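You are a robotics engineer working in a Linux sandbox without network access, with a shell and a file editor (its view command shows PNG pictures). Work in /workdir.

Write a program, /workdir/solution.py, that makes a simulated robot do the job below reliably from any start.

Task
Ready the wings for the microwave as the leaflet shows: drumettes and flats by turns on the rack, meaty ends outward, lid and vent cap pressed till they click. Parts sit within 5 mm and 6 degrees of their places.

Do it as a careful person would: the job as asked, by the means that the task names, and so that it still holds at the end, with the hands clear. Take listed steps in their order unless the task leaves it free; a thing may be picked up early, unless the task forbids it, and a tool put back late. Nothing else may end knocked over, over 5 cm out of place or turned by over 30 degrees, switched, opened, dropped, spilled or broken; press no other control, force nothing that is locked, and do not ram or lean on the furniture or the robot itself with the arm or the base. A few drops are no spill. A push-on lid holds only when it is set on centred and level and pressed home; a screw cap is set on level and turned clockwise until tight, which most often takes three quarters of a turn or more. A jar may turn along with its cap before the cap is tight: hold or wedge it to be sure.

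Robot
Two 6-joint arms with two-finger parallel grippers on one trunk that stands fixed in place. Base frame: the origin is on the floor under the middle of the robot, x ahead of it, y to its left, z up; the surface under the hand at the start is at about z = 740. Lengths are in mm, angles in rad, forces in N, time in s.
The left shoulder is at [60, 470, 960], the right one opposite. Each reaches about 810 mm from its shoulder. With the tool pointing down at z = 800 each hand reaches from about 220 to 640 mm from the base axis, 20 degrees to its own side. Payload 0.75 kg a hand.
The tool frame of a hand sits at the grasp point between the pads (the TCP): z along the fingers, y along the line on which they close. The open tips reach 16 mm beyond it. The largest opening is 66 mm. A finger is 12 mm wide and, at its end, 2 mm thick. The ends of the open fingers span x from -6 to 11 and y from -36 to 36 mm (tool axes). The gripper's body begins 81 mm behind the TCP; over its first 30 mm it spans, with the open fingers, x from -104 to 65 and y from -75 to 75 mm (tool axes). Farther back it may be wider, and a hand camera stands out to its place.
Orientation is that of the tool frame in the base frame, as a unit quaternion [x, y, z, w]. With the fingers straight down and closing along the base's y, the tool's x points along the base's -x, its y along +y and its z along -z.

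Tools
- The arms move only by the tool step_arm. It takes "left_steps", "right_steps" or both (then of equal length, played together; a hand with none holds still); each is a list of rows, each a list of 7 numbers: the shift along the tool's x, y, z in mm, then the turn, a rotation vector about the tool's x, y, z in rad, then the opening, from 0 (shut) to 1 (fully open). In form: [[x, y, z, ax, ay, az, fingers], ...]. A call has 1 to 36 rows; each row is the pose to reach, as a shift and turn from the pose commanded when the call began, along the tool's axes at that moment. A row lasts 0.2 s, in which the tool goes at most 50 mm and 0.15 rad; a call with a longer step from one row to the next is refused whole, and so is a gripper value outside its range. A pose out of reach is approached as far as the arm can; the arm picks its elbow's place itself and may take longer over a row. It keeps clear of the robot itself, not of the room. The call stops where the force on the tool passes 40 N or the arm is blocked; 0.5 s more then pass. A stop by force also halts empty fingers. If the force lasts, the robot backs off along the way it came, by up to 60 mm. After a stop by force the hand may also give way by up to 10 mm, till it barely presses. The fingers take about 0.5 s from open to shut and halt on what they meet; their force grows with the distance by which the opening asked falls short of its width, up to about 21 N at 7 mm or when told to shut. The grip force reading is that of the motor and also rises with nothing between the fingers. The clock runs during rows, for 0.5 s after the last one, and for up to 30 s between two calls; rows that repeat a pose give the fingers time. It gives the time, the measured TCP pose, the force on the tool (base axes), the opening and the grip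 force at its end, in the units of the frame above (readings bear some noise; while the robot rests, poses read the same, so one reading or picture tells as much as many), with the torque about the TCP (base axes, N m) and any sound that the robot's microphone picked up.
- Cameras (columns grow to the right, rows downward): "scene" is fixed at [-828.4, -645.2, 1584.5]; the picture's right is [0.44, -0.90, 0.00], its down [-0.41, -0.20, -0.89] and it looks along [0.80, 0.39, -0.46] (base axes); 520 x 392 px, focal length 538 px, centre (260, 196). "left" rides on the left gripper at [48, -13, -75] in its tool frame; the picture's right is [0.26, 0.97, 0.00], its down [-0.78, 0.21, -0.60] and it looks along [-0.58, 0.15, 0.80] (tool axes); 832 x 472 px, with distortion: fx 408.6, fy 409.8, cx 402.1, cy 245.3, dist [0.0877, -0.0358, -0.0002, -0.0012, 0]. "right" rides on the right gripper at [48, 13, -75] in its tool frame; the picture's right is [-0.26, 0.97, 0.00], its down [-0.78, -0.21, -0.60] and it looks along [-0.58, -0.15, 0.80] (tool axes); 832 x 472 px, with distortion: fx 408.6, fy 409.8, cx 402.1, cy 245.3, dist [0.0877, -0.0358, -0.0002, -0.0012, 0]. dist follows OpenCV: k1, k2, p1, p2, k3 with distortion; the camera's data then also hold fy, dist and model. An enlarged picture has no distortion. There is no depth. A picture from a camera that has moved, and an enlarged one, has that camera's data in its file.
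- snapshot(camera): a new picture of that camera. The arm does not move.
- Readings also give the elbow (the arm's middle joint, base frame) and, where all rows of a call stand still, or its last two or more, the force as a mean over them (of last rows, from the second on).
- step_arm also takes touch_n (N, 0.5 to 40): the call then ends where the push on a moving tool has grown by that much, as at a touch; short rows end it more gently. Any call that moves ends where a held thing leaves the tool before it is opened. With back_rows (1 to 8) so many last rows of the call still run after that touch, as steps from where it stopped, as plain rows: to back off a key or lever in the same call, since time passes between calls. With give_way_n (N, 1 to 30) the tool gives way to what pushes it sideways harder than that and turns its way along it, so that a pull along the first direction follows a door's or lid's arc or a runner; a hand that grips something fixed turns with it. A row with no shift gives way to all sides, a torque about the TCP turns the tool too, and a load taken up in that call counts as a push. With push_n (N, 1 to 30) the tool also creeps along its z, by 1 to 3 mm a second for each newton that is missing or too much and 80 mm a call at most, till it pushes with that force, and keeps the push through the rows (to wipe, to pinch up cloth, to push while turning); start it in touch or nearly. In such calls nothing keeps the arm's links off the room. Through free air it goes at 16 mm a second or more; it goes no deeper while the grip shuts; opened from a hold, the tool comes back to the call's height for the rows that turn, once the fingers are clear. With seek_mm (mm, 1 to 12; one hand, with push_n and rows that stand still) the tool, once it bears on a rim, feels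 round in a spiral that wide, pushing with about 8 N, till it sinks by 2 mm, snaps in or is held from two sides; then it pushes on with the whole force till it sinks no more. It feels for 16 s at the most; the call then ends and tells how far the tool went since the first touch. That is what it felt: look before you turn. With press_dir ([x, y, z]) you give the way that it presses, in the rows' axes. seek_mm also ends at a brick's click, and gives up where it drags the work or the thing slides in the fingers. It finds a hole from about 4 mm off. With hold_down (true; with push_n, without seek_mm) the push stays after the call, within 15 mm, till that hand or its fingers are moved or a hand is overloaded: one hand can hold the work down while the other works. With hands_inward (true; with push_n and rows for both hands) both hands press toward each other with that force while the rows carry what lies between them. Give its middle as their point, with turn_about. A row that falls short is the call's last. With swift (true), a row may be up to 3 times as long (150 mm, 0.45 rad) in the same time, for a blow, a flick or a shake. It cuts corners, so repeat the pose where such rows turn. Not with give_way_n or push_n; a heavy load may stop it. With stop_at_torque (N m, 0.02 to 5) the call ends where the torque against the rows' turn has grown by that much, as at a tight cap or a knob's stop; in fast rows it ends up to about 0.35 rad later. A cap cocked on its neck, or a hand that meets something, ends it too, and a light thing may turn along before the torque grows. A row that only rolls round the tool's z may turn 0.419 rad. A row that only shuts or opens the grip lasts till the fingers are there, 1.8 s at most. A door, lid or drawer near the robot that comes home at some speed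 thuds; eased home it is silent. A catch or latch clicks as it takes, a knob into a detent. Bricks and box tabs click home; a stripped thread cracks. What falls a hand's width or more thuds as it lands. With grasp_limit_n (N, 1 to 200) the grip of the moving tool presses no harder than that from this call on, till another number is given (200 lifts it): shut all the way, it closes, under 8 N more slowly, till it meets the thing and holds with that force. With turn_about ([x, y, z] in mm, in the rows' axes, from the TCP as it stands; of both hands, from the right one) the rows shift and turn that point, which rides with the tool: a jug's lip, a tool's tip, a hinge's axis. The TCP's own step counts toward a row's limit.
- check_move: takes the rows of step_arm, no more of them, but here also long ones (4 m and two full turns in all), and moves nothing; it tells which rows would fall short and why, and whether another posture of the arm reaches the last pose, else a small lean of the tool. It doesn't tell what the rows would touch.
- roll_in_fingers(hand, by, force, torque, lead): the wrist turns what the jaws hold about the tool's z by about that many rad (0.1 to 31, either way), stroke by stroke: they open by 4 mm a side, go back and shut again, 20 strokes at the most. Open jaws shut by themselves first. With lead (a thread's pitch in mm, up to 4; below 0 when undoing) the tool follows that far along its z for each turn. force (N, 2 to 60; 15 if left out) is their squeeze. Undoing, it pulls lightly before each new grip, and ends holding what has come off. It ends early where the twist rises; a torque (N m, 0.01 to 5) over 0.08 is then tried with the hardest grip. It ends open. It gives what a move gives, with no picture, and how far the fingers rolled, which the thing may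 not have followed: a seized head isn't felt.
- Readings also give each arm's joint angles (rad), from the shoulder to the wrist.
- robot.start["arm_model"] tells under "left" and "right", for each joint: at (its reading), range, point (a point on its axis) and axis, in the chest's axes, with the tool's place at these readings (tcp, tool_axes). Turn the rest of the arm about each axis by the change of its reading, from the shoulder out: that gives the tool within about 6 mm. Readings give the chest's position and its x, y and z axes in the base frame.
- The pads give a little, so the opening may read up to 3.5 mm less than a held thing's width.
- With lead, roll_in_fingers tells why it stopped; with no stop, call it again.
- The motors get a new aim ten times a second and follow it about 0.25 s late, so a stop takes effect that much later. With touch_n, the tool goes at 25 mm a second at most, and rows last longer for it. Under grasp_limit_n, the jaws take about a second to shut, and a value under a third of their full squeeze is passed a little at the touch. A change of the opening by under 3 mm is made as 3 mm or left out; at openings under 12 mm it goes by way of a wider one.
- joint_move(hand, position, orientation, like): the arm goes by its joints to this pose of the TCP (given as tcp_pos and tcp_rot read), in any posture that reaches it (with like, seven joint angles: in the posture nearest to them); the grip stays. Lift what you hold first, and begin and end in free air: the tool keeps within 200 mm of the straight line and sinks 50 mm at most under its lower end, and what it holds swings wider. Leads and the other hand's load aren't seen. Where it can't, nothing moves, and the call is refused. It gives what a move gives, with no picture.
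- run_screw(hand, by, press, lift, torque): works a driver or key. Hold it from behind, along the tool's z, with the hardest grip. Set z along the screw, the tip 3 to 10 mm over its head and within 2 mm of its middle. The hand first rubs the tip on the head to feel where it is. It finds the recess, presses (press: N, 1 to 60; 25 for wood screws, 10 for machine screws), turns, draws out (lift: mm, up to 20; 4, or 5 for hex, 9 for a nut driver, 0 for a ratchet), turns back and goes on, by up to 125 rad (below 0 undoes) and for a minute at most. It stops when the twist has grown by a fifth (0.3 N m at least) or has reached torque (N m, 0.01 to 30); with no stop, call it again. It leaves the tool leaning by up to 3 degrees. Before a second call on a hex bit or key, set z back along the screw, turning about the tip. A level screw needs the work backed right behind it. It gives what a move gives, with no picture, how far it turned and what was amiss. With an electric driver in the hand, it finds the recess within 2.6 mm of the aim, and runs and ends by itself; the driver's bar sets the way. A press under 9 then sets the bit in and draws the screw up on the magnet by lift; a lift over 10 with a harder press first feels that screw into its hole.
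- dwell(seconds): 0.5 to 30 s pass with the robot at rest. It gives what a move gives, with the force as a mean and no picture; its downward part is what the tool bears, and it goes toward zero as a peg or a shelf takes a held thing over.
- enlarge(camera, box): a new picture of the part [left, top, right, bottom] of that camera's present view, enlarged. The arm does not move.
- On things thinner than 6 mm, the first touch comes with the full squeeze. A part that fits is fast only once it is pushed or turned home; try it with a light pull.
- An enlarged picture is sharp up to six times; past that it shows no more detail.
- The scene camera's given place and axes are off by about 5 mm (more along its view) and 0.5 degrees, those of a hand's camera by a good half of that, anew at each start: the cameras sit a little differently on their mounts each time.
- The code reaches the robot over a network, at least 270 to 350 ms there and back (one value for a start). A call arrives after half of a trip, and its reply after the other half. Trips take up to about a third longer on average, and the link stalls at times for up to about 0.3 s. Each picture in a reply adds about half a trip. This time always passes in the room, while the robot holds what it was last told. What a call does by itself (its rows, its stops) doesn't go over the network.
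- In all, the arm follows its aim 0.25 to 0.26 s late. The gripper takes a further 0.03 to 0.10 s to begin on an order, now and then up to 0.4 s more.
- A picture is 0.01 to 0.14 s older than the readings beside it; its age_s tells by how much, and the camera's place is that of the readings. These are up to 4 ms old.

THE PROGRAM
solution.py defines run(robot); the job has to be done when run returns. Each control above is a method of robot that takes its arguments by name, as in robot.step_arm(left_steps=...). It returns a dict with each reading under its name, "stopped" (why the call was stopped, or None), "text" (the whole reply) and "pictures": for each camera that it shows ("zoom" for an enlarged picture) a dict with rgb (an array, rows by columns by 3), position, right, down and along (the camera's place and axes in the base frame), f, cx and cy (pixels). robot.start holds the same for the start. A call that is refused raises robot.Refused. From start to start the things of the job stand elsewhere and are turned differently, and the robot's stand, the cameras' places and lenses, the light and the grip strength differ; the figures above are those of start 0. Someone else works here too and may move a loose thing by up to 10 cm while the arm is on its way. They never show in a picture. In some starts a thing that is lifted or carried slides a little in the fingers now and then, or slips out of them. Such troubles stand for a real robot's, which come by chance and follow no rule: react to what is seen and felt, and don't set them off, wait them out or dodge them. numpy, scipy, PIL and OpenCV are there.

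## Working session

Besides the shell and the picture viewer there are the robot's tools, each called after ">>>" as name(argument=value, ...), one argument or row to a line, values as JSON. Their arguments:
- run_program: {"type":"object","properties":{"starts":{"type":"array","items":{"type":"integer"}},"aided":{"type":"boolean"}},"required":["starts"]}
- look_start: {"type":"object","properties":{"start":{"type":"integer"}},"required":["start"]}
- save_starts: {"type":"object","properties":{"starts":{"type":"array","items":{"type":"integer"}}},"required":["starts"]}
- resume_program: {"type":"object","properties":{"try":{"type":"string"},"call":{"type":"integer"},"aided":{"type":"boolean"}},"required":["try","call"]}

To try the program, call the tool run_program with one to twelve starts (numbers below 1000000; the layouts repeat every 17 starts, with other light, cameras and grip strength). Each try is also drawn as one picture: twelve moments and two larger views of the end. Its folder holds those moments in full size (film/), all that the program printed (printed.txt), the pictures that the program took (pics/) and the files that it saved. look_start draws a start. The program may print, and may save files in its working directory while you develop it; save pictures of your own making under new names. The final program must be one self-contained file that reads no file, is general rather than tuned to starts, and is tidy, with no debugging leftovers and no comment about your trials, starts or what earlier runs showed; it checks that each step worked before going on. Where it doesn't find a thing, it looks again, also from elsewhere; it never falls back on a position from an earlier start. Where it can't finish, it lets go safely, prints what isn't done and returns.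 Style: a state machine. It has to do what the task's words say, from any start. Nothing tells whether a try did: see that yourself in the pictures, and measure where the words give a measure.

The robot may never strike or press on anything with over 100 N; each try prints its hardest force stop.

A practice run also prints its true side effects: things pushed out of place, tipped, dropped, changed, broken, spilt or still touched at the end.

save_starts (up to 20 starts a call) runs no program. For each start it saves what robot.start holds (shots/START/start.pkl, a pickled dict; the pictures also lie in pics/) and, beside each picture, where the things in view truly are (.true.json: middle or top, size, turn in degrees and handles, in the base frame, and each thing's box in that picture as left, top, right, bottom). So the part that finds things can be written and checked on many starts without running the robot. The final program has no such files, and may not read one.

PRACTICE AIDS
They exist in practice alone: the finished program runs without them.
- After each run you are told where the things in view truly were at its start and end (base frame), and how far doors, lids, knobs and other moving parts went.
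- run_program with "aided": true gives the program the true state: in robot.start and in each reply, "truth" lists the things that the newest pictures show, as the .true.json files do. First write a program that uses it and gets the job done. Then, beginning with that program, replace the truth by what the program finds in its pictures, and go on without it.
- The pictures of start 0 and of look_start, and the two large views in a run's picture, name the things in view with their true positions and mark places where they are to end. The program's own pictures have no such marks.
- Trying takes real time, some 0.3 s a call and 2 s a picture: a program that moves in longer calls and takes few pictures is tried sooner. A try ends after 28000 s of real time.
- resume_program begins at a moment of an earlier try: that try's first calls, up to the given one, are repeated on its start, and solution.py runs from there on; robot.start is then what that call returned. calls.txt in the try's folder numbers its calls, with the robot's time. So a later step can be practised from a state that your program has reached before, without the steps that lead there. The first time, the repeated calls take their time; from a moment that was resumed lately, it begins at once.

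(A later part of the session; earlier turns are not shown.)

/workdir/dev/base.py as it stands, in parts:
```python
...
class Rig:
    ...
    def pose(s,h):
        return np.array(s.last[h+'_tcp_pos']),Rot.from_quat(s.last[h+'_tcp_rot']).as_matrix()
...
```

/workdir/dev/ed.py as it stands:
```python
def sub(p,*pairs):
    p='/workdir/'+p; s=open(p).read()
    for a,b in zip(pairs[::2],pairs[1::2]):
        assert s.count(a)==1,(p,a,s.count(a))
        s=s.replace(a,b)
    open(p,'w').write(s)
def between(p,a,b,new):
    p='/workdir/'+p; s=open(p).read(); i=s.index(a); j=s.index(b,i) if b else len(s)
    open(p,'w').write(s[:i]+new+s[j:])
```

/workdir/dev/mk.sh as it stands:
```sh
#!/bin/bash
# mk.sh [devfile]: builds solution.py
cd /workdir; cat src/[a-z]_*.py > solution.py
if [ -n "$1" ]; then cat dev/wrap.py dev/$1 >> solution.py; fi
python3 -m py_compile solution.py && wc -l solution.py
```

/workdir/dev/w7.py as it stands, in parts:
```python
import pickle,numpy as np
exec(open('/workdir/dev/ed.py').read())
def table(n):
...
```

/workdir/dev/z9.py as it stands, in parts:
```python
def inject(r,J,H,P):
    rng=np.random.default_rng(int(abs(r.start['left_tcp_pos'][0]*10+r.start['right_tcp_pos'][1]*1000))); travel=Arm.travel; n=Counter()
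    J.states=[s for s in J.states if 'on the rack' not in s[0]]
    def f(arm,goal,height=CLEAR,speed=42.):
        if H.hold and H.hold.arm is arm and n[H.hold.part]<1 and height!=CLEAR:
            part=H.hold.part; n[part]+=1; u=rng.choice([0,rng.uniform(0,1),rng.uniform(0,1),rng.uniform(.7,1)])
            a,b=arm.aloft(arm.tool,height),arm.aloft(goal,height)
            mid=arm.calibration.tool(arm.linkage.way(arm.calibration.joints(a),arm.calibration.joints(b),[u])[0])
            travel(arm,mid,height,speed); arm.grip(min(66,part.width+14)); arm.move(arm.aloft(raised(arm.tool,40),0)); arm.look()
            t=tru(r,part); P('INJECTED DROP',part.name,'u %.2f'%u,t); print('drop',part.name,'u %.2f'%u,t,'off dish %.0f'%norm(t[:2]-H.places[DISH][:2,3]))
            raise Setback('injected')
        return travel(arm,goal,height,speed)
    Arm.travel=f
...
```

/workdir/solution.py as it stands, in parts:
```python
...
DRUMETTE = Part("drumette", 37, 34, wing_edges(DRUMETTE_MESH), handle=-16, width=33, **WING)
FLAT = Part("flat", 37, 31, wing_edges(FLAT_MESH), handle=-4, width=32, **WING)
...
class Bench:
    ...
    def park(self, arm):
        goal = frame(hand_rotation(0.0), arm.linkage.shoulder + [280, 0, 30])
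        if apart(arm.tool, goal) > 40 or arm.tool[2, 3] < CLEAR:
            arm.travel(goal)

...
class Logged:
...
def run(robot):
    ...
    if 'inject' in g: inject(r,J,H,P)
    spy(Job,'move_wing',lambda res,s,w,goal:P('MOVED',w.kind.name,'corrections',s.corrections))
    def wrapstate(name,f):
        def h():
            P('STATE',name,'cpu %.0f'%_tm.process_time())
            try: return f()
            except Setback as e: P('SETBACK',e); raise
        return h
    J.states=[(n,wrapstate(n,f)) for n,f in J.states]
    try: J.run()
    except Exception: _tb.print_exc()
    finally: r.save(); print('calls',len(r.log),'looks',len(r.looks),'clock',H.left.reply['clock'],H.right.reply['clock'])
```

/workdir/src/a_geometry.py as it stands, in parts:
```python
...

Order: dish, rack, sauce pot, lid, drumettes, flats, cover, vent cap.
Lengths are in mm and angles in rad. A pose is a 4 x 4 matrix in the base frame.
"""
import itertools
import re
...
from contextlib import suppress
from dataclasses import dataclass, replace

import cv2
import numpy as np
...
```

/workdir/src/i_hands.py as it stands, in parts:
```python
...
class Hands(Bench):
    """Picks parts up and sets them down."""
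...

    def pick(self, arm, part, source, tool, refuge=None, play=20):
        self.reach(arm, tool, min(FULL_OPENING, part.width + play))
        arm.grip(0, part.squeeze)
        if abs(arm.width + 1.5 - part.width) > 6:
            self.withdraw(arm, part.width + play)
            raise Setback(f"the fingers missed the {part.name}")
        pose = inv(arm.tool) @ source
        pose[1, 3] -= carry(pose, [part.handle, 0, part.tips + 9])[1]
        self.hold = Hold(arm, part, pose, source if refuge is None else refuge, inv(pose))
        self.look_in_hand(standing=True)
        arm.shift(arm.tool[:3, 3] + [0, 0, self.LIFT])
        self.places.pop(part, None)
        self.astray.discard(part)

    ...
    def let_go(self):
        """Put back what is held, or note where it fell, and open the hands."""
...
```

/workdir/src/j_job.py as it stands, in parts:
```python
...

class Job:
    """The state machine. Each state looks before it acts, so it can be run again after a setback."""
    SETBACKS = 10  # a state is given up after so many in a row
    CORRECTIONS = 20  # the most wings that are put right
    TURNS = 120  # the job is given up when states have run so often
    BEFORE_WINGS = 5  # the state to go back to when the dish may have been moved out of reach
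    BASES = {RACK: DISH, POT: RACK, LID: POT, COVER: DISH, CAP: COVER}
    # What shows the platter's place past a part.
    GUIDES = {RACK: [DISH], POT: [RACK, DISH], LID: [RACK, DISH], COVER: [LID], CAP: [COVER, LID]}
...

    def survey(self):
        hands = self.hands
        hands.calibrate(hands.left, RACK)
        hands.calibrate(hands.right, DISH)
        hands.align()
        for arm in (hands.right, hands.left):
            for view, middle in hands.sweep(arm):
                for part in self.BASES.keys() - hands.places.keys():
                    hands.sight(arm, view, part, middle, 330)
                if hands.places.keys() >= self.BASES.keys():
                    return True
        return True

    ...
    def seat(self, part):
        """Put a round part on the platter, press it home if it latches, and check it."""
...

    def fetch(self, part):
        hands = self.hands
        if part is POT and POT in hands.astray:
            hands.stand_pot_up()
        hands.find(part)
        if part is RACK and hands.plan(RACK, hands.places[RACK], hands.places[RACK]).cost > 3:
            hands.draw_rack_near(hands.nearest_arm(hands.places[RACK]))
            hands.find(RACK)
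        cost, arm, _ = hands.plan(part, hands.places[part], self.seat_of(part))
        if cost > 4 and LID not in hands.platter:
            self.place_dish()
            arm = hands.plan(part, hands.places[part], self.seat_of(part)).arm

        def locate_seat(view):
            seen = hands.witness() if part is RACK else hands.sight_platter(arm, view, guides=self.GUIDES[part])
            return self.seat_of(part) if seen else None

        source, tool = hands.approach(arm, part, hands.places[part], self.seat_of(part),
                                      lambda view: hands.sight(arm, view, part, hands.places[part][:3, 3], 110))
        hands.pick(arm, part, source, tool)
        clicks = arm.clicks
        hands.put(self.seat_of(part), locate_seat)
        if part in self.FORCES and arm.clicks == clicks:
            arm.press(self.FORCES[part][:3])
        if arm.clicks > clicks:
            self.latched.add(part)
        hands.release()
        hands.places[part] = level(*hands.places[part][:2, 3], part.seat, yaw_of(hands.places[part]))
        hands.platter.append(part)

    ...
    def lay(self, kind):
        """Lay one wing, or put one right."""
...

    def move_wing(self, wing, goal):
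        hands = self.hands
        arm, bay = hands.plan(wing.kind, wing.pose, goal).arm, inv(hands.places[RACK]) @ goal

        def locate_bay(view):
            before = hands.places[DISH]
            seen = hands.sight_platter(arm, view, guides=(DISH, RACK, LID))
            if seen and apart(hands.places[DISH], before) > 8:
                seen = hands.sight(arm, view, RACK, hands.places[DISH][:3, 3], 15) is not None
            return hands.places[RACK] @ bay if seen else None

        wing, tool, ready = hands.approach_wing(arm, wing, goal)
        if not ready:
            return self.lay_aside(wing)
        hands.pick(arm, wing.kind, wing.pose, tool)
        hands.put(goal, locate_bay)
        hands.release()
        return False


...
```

View /workdir/runs/047_start62/film.png

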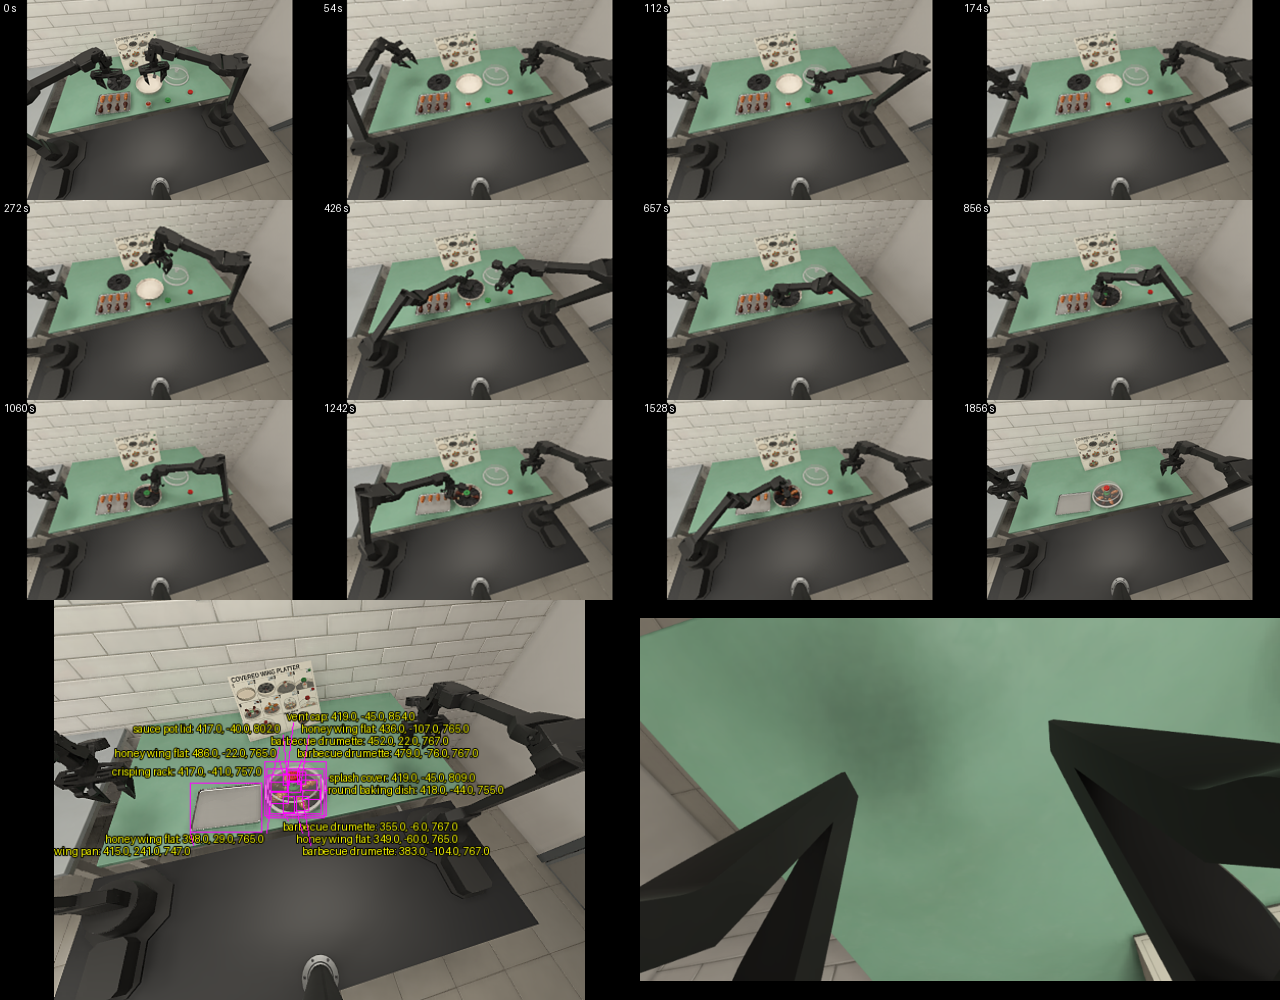

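```bash
cd /workdir; cat src/e_wings.py src/f_calibration.py; ls runs/047_start62 runs/047_start62/film; df -h /workdir | tail -1
```

```text
# ---------------------------------------------------------------- the wings' shapes

def wing_mesh(table):
    """Each line is a cross-section: its x, the height of its middle, and its radius in sixteen directions."""
    rows = np.array(table.split(), float).reshape(-1, 18)
    spokes = np.roll(circle(1, 0, 16), 1, axis=1)
    mesh = np.insert(rows[:, :2], 1, 0, axis=1)[:, None] + rows[:, 2:, None] * spokes
    return np.maximum(mesh, [-np.inf, -np.inf, 0])


# The meaty end of a wing lies at -x; its origin is in the middle of its flat underside.
DRUMETTE_MESH = wing_mesh("""
    -36.5 14.0  2.0  1.0  1.0  1.0  1.0  1.0  1.0  1.3  2.2  4.1  7.1  9.9 11.0  9.0  6.6  3.9
    -35.3 14.2  6.3  4.6  3.6  3.3  3.4  3.9  4.5  5.2  6.3  7.6  9.4 11.4 13.0 11.7 10.6  8.8
    -32.7 14.7  9.3  8.5  8.1  7.7  7.7  8.2  8.3  9.3 11.1 13.3 13.7 13.9 15.0 15.3 13.3 11.0
    -29.0 15.4 14.0 14.9 14.3 12.5 12.5 14.1 13.0 12.3 13.3 15.7 15.8 15.9 17.3 18.3 17.2 14.6
    -24.0 16.3 16.2 15.3 14.4 13.4 13.5 15.1 15.2 13.9 14.4 16.6 17.2 17.9 19.0 19.8 19.6 18.4
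    -18.0 16.7 16.8 16.3 16.5 16.9 18.0 17.3 17.3 15.9 14.9 15.9 17.7 18.4 19.2 20.0 20.2 19.3
    -12.0 15.8 15.4 16.3 17.1 17.5 18.9 18.6 17.9 16.7 17.1 17.8 17.1 16.9 18.4 19.3 18.3 16.8
     -6.0 14.9 14.4 15.7 15.7 15.6 17.1 16.3 16.4 14.7 14.7 16.3 16.1 15.8 17.2 18.3 17.1 15.1
      0.0 14.0 11.8 12.5 13.7 13.4 14.7 14.7 14.0 12.3 12.0 12.1 13.2 14.6 15.3 16.0 15.3 12.8
      6.0 12.8  9.8  9.2  9.9 10.8 11.7 11.9 12.0 10.6 10.6 10.8 10.9 10.8 11.5 12.6 11.8 10.3
     12.0 11.6  8.1  8.6  8.6  8.8  8.2  8.5  9.1  8.2  8.1  8.7  9.6 10.7 10.9  9.7 10.2  8.7
     18.0 10.4  6.2  6.5  7.1  7.3  8.0  7.3  7.3  7.4  7.5  8.1  9.2  9.6  9.6  9.2  9.0  7.1
     24.0 10.0  7.3  7.5  8.3  8.5  8.2  7.8  7.6  7.0  7.2  7.6  8.1  7.9  8.4  9.2  8.3  7.5
     29.0 10.0  9.9 10.7 12.3 14.6 13.1 12.8 11.7  9.5  9.4 10.0  9.7  9.8  9.7 10.8 10.5  9.6
     32.6 10.0  9.0  9.6 10.5 12.4 12.3 11.0 10.6  8.9  8.7  9.5  9.6  9.3 10.2 11.1 10.2  9.0
     35.1 10.0  5.7  6.0  6.6  7.6  8.6  8.1  8.1  6.8  6.3  6.8  7.4  8.3  9.3 10.3  8.2  6.3
     36.2 10.0  2.5  2.4  2.7  3.5  4.5  4.8  4.7  3.8  3.5  3.9  5.2  6.8  8.5  8.0  5.4  3.4""")
FLAT_MESH = wing_mesh("""
    -37.4  9.0  1.0  1.0  1.0  1.0  1.0  1.7  2.9  4.4  5.6  5.3  4.5  4.0  3.6  3.0  2.1  1.3
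    -36.0  9.2  3.8  3.4  3.2  3.0  3.0  3.5  4.8  6.9  8.3  8.1  7.8  8.1  7.4  6.6  6.0  4.7
    -33.0  9.9  7.4  6.9  7.0  6.7  6.0  5.8  6.3  7.4  8.9  9.5 10.1 11.0 10.7  9.9  9.8  8.9
    -29.0 10.9 10.7 10.7 10.6 10.4 10.1  9.4  9.1  9.7 11.2 12.4 13.6 13.8 13.4 13.0 12.5 11.1
    -24.0 12.1 13.1 14.1 13.6 12.8 13.0 12.5 11.4 11.3 11.7 14.0 15.6 15.8 15.1 14.1 13.0 12.6
    -18.0 13.2 14.9 15.8 16.3 15.8 16.3 16.4 14.0 13.2 13.7 15.3 16.5 16.6 16.0 15.2 14.4 14.3
    -12.0 13.8 17.1 16.3 16.3 16.8 17.2 17.1 15.1 14.6 15.8 16.0 16.4 16.8 16.8 16.7 16.6 16.8
     -6.0 14.4 16.2 16.9 15.8 15.7 16.0 16.3 15.4 15.1 16.5 16.0 16.7 17.6 17.8 17.6 16.9 16.3
      0.0 15.0 15.7 16.6 17.0 17.2 16.3 15.0 14.7 15.6 16.8 16.3 17.9 18.7 18.8 18.4 17.3 16.6
      6.0 14.7 15.0 15.4 17.1 17.6 16.8 15.4 15.8 16.4 16.2 17.3 18.0 19.0 19.4 19.4 18.6 16.6
     12.0 14.4 15.2 13.8 13.5 14.1 14.4 14.9 14.1 13.9 14.9 16.2 18.2 19.0 19.2 19.1 18.0 16.9
     18.0 14.1 16.1 14.1 13.2 12.4 12.0 11.8 12.0 12.5 14.4 15.6 17.1 17.8 18.0 18.0 17.5 16.5
     24.0 13.3 13.9 13.3 12.3 11.7 11.5 11.8 12.1 12.1 13.7 14.9 15.8 15.9 16.1 16.0 15.3 13.9
     29.0 12.4 11.8 10.8 10.8 10.8 10.3 10.2 10.7 10.9 12.0 13.5 14.3 13.3 13.9 14.5 14.4 12.3
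     32.5 11.7  8.8  7.6  7.3  7.2  6.8  6.7  7.1  7.9  9.2 11.1 11.9 11.8 12.3 12.9 12.4 10.5
     35.0 11.2  5.4  3.7  3.0  2.7  2.7  2.7  2.9  3.6  5.0  7.4  9.7 10.0 10.6 11.5 10.3  7.9
     36.0 11.0  2.1  1.0  1.0  1.0  1.0  1.0  1.0  1.0  2.4  4.9  7.6  8.6  9.8 10.0  7.5  4.5""")


def wing_edges(mesh):
    return lambda eye: [body_edge(eye, mesh, warmth=-0.8)]


WING = dict(roughness=0.8, squeeze=5, tips=11, seat=TABLE + 9, entry=9)
DRUMETTE = Part("drumette", 37, 34, wing_edges(DRUMETTE_MESH), handle=-16, width=33, **WING)
FLAT = Part("flat", 37, 31, wing_edges(FLAT_MESH), handle=-4, width=32, **WING)
GLAZES = {DRUMETTE: "barbecue", FLAT: "honey"}
MESHES = {DRUMETTE: DRUMETTE_MESH, FLAT: FLAT_MESH}
BACK = options(range(-26, 11, 4), (-4, 0, 4), [20]).T  # points on the meat of either kind
PAN_FLOOR = TABLE + 4
RAILS = RACK.seat + 11  # the top of the rails on either side of a bay


def rolled(kind, roll, pitch):
    """A wing that has rolled off its flat underside, as a part of its own."""
    mesh = MESHES[kind] @ (turn(1, pitch) @ turn(0, roll)).T
    held = mesh[np.argmin(abs(mesh[:, 0, 0] - kind.handle))]
    mesh -= [0, (held[:, 1].min() + held[:, 1].max()) / 2, mesh[..., 2].min()]
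    part = replace(kind, edges=wing_edges(mesh), roll=roll)
    MESHES[part] = mesh
    return part


# The ways in which a wing can come to rest: upright, or with a roll and a pitch (in degrees).
LIES = {kind: [kind] + [rolled(kind, roll * DEG, pitch * DEG) for roll, pitch in rests] for kind, rests in (
    (DRUMETTE, ((-41, 4), (53, 4), (-98, 5), (89, 8))),
    (FLAT, ((-48, -4), (68, 3), (-104, 3), (105, 0), (-135, 14), (154, 4))))}

# The wings' places in the frame of the rack.
BAYS = [level(0, 0, 0, k * np.pi / 4) @ level(71, 0, WING["seat"] - RACK.seat, np.pi) for k in range(8)]

# lie: None where none fits, as for a wing that leans on something. share: how much of its outline fits the picture.
# sure: how much better it fits than it would the other way round.
Wing = namedtuple("Wing", "kind lie pose share sure")
GOOD_SHARE = 0.62
WING_SPACING = 27  # sightings that are nearer to each other show one wing


def depth_in(wing, points):
    """How deep points lie in a wing, seen from above."""
    mesh = MESHES[wing.lie or wing.kind]
    x, y, z = np.moveaxis(carry(inv(wing.pose), points), -1, 0)
    low, high = (np.interp(x, mesh[:, 0, 0], side) for side in (mesh[..., 1].min(axis=1), mesh[..., 1].max(axis=1)))
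    return np.min([y - low, high - y, wing.kind.radius - abs(x), wing.kind.height - z], axis=0)


def glaze_at(view, kind, pose):
    """How much of the back of a wing at this pose is seen to have the kind's glaze."""
    pixels = view.project(carry(pose, BACK))
    return ((view.sample(GLAZES[kind], pixels) > 0) & view.shows(pixels)).mean()


def seen_empty(view, bay):
    """Whether a bay is in plain view with no wing in it."""
    shown = view.shows(view.project(carry(bay, BACK))).mean()
    return shown > 0.65 and sum(glaze_at(view, kind, bay) for kind in GLAZES) < 0.15


def wing_guesses(view, kind, centre, span, foot):
    """For each oval of the kind's glaze within span of the centre, the two ways in which a wing may lie there."""
    grid, around = plan_grid(centre, span + 50, 2.0), plan_grid((0, 0), 50, 2.0)
    glaze = plan_view(view, GLAZES[kind], grid, foot + 17).astype(np.float32)
    glaze = cv2.morphologyEx(np.sign(glaze), cv2.MORPH_CLOSE, np.ones((3, 3)))
    yaws, scores = np.arange(24) * np.pi / 24, []
    for yaw in yaws:
        size = norm((around @ turn(2, yaw))[..., :2] / [35 + 0.4 * kind.handle, 15], axis=-1)
        oval, rim = size < 1, abs(size - 1.3) < 0.15
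        scores.append(cv2.filter2D(glaze, -1, oval / oval.sum() - 0.5 * rim / rim.sum()))
    score, yaw = np.max(scores, axis=0), yaws[np.argmax(scores, axis=0)]
    score[norm(grid[..., :2] - centre[:2], axis=-1) > span + 12] = 0
    while score.max() > 0.75:
        best = np.unravel_index(np.argmax(score), score.shape)
        yield [level(*grid[best][:2], foot, yaw[best] + way) @ level(-0.6 * kind.handle, 0, 0) for way in (0, np.pi)]
        score[norm((grid - grid[best]) @ turn(2, yaw[best]) / [50, WING_SPACING, 1], axis=-1) < 1] = 0


def fit_wing(view, kind, guesses, hidden):
    """The wing at one of two guesses. It is taken to be upright unless another lie fits clearly better."""
    wings = [Wing(kind, None, guesses[0], 0.0, 0.0)]
    for lie in LIES[kind]:
        rocking = 0.06 if lie.roll else 0.03
        worse, better = sorted((fit_part(view, lie, guess, [6, 6, 1.5, rocking, rocking, 0.25], hidden)
                                for guess in guesses), key=lambda fit: fit.share)
        share = better.share - 0.1 * bool(lie.roll)
        if share > 0.42 and better.count > 25:
            pose = set_down(view, lie, better.pose, guesses[0][2, 3])
            wings.append(Wing(kind, lie, pose, share, better.share - worse.share))
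            if share > GOOD_SHARE:
                break
    return max(wings, key=lambda wing: wing.share)


def consensus(sightings):
    """One wing for each cluster of sightings: the mean of those that agree with the best supported one."""
    def agreeing(wing):
        return [other for other in sightings if other.lie is wing.lie and alike(wing.pose, other.pose, 10, 0.3)]

    wings = []
    for wing in sorted(sightings, key=lambda wing: -sum(w.share ** 3 + w.sure / 4 for w in agreeing(wing))):
        if all(apart(wing.pose, other.pose) > WING_SPACING for other in wings):
            step = np.mean([gap(wing.pose, other.pose) for other in agreeing(wing)], axis=0)
            wings.append(wing._replace(pose=nudged(wing.pose, step)))
    return wings


# ---------------------------------------------------------------- calibration

FINGER = np.array([[-3, 0, 16], [8, 0, 16], [8, 3, 16], [-3, 3, 16], [-30, 0, -56], [-5, 0, -56],
                   [26, 19, -41], [-20, 19, -41], [21, 23, -56]])
KNUCKLE = np.array([[17 + 16 * np.cos(a), y, -57 + 16 * np.sin(a)]
                    for a in np.arange(8) * np.pi / 4 for y in (12, 40)])
PALM = options((-104, -50, 10, 70), (-75, -25, 25, 75), [-81]).T
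PAD = np.array([2.0, 0, 7])
TIPS = np.array([2.5, 0, 16])


def finger_bodies(opening):
    """Corners of the convex pieces of the two fingers, in the tool's frame."""
    return [(body + [0, opening / 2, 0]) * [1, side, 1] for body in (FINGER, KNUCKLE) for side in (1, -1)]


def fingertips(opening):
    """Points all over the tapered ends of the two fingers, in the tool's frame."""
    up, across, out, side = options(np.linspace(0, 1, 9), (-1, 0, 1), (0, 1), (-1, 1))
    return np.column_stack([TIPS[0] + across * (5.5 + 18.5 * up), side * (opening / 2 + out * (3 + 16 * up)),
                            TIPS[2] - 57 * up])


class Calibration:
    """Learns how an arm's readings differ from the truth, from pictures of parts that stand level and still.

    The errors: six joint offsets, the camera's seat (shift, turn) and the shoulder's seat (height, two tilts).
    """
    SPREAD = np.r_[np.array([1, 2, 2, 4, 2, 4]) * DEG, [3] * 3, [0.35 * DEG] * 3, 3, [0.6 * DEG] * 2]
    NOISE = np.array([0.4, 0.4, 0.4, 0.1 * DEG, 0.1 * DEG])

    def __init__(self, linkage, reading, picture):
        self.linkage, self.mount = linkage, inv(reading) @ camera_pose(picture)
        self.gains = white_balance(picture["rgb"])
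        self.reset()

    def reset(self):
        self.error = np.zeros(len(self.SPREAD))
        self.doubt = np.diag(self.SPREAD ** 2)
        self.swing = 0.0  # about the waist; it shows only against the other arm
        self.sightings = []

    def base(self, error):
        seat = level(*self.linkage.shoulder)
        return nudged(seat, np.array([0, 0, *error[12:15], self.swing])) @ inv(seat)

    def tool(self, joints):
        """The tool's true pose at these joint readings."""
        return self.base(self.error) @ self.linkage.forward(joints + self.error[:6])

    def joints(self, tool):
        """The joint readings at which the tool truly has this pose."""
        return self.linkage.inverse(inv(self.base(self.error)) @ tool) - self.error[:6]

    def camera(self, joints, error):
        return self.base(error) @ self.linkage.forward(joints + error[:6]) @ nudged(self.mount, error[6:12])

    def view(self, picture, opening):
        joints = self.linkage.inverse(camera_pose(picture) @ inv(self.mount))
        view = View(picture, self.camera(joints, self.error), self.gains)
        view.joints, view.tool = joints, self.tool(joints)
        margin = int(6 + 7 * np.sqrt(np.diag(self.doubt)[6:9].max()))
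        for body in finger_bodies(opening):
            view.hide(carry(view.tool, body), margin)
        return view

    def learn(self, view, fit, stay, foot):
        """Add a sighting and solve anew. Sightings with the same stay show one part at one place."""
        weight = np.linalg.cholesky(inv(fit.covariance[:5, :5] + np.diag(self.NOISE ** 2))).T
        self.sightings.append((view.joints, inv(view.pose) @ fit.pose, weight, foot, stay))
        joints, seen, weights, feet = (np.array(column) for column in list(zip(*self.sightings))[:4])
        stays = sorted({s[4] for s in self.sightings})
        member = np.array([[s[4] == stay for stay in stays] for s in self.sightings], float)
        n = len(self.error)

        def misses(x):
            poses = self.camera(joints, x[:n]) @ seen
            miss = np.column_stack([poses[:, :2, 3] - member @ x[n:].reshape(-1, 2), poses[:, 2, 3] - feet,
                                    -poses[:, 1, 2], poses[:, 0, 2]])
            miss = np.einsum("nij,nj->ni", weights, miss)
            size = (miss ** 2).sum(axis=1, keepdims=True) / 12 + 1e-9
            return np.concatenate([(miss * np.sqrt(np.log1p(size) / size)).ravel(), x[:n] / self.SPREAD])

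        places = member.T @ (self.camera(joints, self.error) @ seen)[:, :2, 3] / member.sum(axis=0)[:, None]
        solved = least_squares(misses, np.concatenate([self.error, places.ravel()]), x_scale="jac", ftol=1e-5)
        self.error = solved.x[:n]
        self.doubt = inv(solved.jac.T @ solved.jac)[:n, :n]
        return self.camera(view.joints, self.error) @ seen[-1]
runs/047_start62:
calls.txt
film
film.png
log.pkl
pics
printed.txt
solution.py
trace.txt

runs/047_start62/film:
00_0s.png
01_54s.png
02_112s.png
03_174s.png
04_272s.png
05_426s.png
06_657s.png
07_856s.png
08_1060s.png
09_1242s.png
10_1528s.png
11_1856s.png
/dev/vda        252G  9.3G   72G  12% /
```

```bash
cd /workdir; dev/mk.sh; awk 'length>120{print FILENAME": "FNR": "length}' solution.py; python3 -m pyflakes solution.py 2>&1 | head; python3 -m pycodestyle --max-line-length=120 solution.py 2>&1 | head -5; cat > /tmp/unused.py <<'EOF'
import ast,re,collections
src=open('/workdir/solution.py').read(); t=ast.parse(src)
names=collections.Counter(re.findall(r'[A-Za-z_]\w*',src))
defs=set()
for n in ast.walk(t):
    if isinstance(n,(ast.FunctionDef,ast.ClassDef)): defs.add(n.name)
    elif isinstance(n,ast.Name) and isinstance(n.ctx,ast.Store): defs.add(n.id)
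    elif isinstance(n,ast.Attribute) and isinstance(n.ctx,ast.Store): defs.add(n.attr)
    elif isinstance(n,ast.alias): defs.add((n.asname or n.name).split('.')[0])
    elif isinstance(n,ast.arg): defs.add(n.arg)
print([d for d in defs if names[d]<2])
# per-function unused locals/args
for f in ast.walk(t):
    if isinstance(f,ast.FunctionDef):
        st={n.id for n in ast.walk(f) if isinstance(n,ast.Name) and isinstance(n.ctx,ast.Store)}|{a.arg for a in f.args.args}
        ld={n.id for n in ast.walk(f) if isinstance(n,ast.Name) and isinstance(n.ctx,ast.Load)}
        u=st-ld-{'_','self'}
        if u: print(f.name,u)
print(max(((f.end_lineno-f.lineno,f.name) for f in ast.walk(t) if isinstance(f,ast.FunctionDef))))
print([f.name for f in ast.walk(t) if isinstance(f,ast.FunctionDef) and not ast.get_docstring(f) and f.end_lineno-f.lineno>7])
EOF
python3 /tmp/unused.py; grep -n -i -E "trial|start [0-9]|earlier|debug|truth|open\(|todo" solution.py
```

```text
2013 solution.py
python3.13: No module named pyflakes
python3.13: No module named pycodestyle
[]
locate {'others'}
(31, 'stand_pot_up')
['__init__', 'project', 'pick', '__init__', 'run', 'stand_clear', 'survey', 'fetch', 'move_wing', 'locate']
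568:        scores = np.array([part.pattern(view, pose @ trial, hidden) for trial in turns])
754:    """Learns how an arm's readings differ from the truth, from pictures of parts that stand level and still.
```

```bash
cd /workdir; cp -r src /workdir/dev/src_bak_047; cat > /tmp/e.py <<'EOF'
exec(open('/workdir/dev/ed.py').read())
between('src/j_job.py','class Job:','    def survey(self):','''class State(IntEnum):
    """The steps of the job, in their order."""
    SURVEY, DISH, RACK, POT, LID, BAYS, DRUMETTES, FLATS, COVER, CAP, DONE = range(11)


class Job:
    """The state machine. Each state looks before it acts, so it can be run again after a setback."""
    SETBACKS = 10  # a state is given up after so many in a row
    CORRECTIONS = 20  # the most wings that are put right
    TURNS = 120  # the job is given up when states have run so often
    BASES = {RACK: DISH, POT: RACK, LID: POT, COVER: DISH, CAP: COVER}  # what each part is centred on
    # What shows the platter's place past a part.
    GUIDES = {RACK: [DISH], POT: [RACK, DISH], LID: [RACK, DISH], COVER: [LID], CAP: [COVER, LID]}
    FORCES = {LID: (10, 15, 20, 26), CAP: (13, 17, 21, 26)}  # the pushes, in N, that are tried till a part clicks

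    def __init__(self, robot):
        self.hands = Hands(robot)
        # Each step gives True when it is done, and False when it has made headway and is to run again.
        self.steps = {
            State.SURVEY: ("looking round", self.survey),
            State.DISH: ("dish in reach", self.place_dish),
            State.RACK: ("rack in the dish", lambda: self.seat(RACK)),
            State.POT: ("sauce pot in the hub", lambda: self.seat(POT)),
            State.LID: ("lid clicked on", lambda: self.seat(LID)),
            State.BAYS: ("bays in reach", self.place_dish),
            State.DRUMETTES: ("drumettes on the rack", lambda: self.lay(DRUMETTE)),
            State.FLATS: ("flats on the rack", lambda: self.lay(FLAT)),
            State.COVER: ("cover on the dish", lambda: self.seat(COVER)),
            State.CAP: ("vent cap clicked on", lambda: self.seat(CAP))}
        self.setbacks = Counter()
        self.latched = set()  # the parts that have clicked
        self.stores = []  # places where loose wings lie
        self.loaded = False  # whether wings lie on the rack
        self.parity = 0  # whether the drumettes take the even bays or the odd ones
        self.corrections = 0

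    def run(self):
        state = State.SURVEY
        for _ in range(self.TURNS):
            if state is State.DONE or self.setbacks[state] == self.SETBACKS:
                break
            state = self.advance(state)
        self.stand_clear()
        left_over = [name for later, (name, _) in self.steps.items() if later >= state]
        print("Not done: " + ", ".join(left_over) if left_over else "The wings are ready for the microwave.")

    def advance(self, state):
        """Run a state once, with empty hands to begin with; gives the state that follows."""
        name, step = self.steps[state]
        self.hands.failures = self.setbacks[state]
        try:
            self.hands.let_go()
            done = step()
        except Setback as setback:
            print(f"{name}: {setback}")
            self.setbacks[state] += 1
            if isinstance(setback, OutOfReach) and COVER not in self.hands.platter:
                return min(state, State.BAYS)
            return state
        self.setbacks[state] = 0
        return State(state + 1) if done else state

    def stand_clear(self):
        """Put down what is held, and take both hands away from the work."""
        for _ in range(3):
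            try:
                self.hands.let_go()
                for arm in self.hands.arms:
                    self.hands.park(arm)
                return
            except Setback as setback:
                print(f"standing clear: {setback}")

''')
sub('src/j_job.py','''    def survey(self):
''','''    def survey(self):
        """Calibrate both arms on what stands on the table, and note where the round parts are."""
''','''    def fetch(self, part):
''','''    def fetch(self, part):
        """Find a loose round part and carry it to its seat."""
''','''    def move_wing(self, wing, goal):
''','''    def move_wing(self, wing, goal):
        """Carry a wing to a bay, or aside if it cannot be taken as it lies."""
''')
sub('src/i_hands.py','''refuge=None, play=20):
''','''refuge=None, play=20):
        """Take a part from its place, check the grip by its width and by sight, and lift it."""
''')
sub('src/d_parts.py','pose @ trial, hidden) for trial in turns','pose @ each, hidden) for each in turns')
sub('src/a_geometry.py','from dataclasses import dataclass, replace\n','from dataclasses import dataclass, replace\nfrom enum import IntEnum\n',
'''Order: dish, rack, sauce pot, lid, drumettes, flats, cover, vent cap.
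''','''Order: dish, rack, sauce pot, lid, drumettes, flats, cover, vent cap.
Job is the state machine; Hands picks and places; Bench finds things by fitting their edges to the hand cameras'
pictures; Arm moves one arm, and Calibration learns how its readings differ from its true pose.
''')
for f in ('z1','z7','z8','z9'):
    s=open('dev/%s.py'%f).read()
    s=s.replace("J.states=[(n,wrapstate(n,f)) for n,f in J.states]","J.steps={k:(n,wrapstate(n,f)) for k,(n,f) in J.steps.items()}")
    s=s.replace("J.states=[s for s in J.states if 'on the rack' not in s[0]]","J.steps.update({k:('skip',lambda:True) for k in (State.DRUMETTES,State.FLATS)})")
    open('dev/%s.py'%f,'w').write(s)
EOF
python3 /tmp/e.py; grep -n "J.states" dev/z[1789].py; dev/mk.sh; python3 -c "
import solution as s
print(list(s.State), min(s.State.CAP,s.State.BAYS), s.State(s.State.CAP+1) is s.State.DONE)"; awk 'length>120{print FILENAME": "FNR": "length}' solution.py; head -30 solution.py; tail -12 solution.py
```

```text
2031 solution.py
[<State.SURVEY: 0>, <State.DISH: 1>, <State.RACK: 2>, <State.POT: 3>, <State.LID: 4>, <State.BAYS: 5>, <State.DRUMETTES: 6>, <State.FLATS: 7>, <State.COVER: 8>, <State.CAP: 9>, <State.DONE: 10>] 5 True
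"""Assemble the microwave wing platter as its leaflet shows.

Order: dish, rack, sauce pot, lid, drumettes, flats, cover, vent cap.
Job is the state machine; Hands picks and places; Bench finds things by fitting their edges to the hand cameras'
pictures; Arm moves one arm, and Calibration learns how its readings differ from its true pose.
Lengths are in mm and angles in rad. A pose is a 4 x 4 matrix in the base frame.
"""
import itertools
import re
from collections import Counter, namedtuple
from contextlib import suppress
from dataclasses import dataclass, replace
from enum import IntEnum

import cv2
import numpy as np
from scipy.ndimage import distance_transform_edt, map_coordinates
from scipy.optimize import least_squares
from scipy.spatial.transform import Rotation

norm, inv = np.linalg.norm, np.linalg.inv
DEG = np.pi / 180
TABLE = 740.0
DECK_EDGE, DECK_TOP = 175.0, 845.0  # the hands keep this far from the deck on which the arms stand
FULL_OPENING = 66.0


class Setback(Exception):
    """A step did not work this time."""


        wing, tool, ready = hands.approach_wing(arm, wing, goal)
        if not ready:
            return self.lay_aside(wing)
        hands.pick(arm, wing.kind, wing.pose, tool)
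        hands.put(goal, locate_bay)
        hands.release()
        return False


def run(robot):
    Job(robot).run()
```

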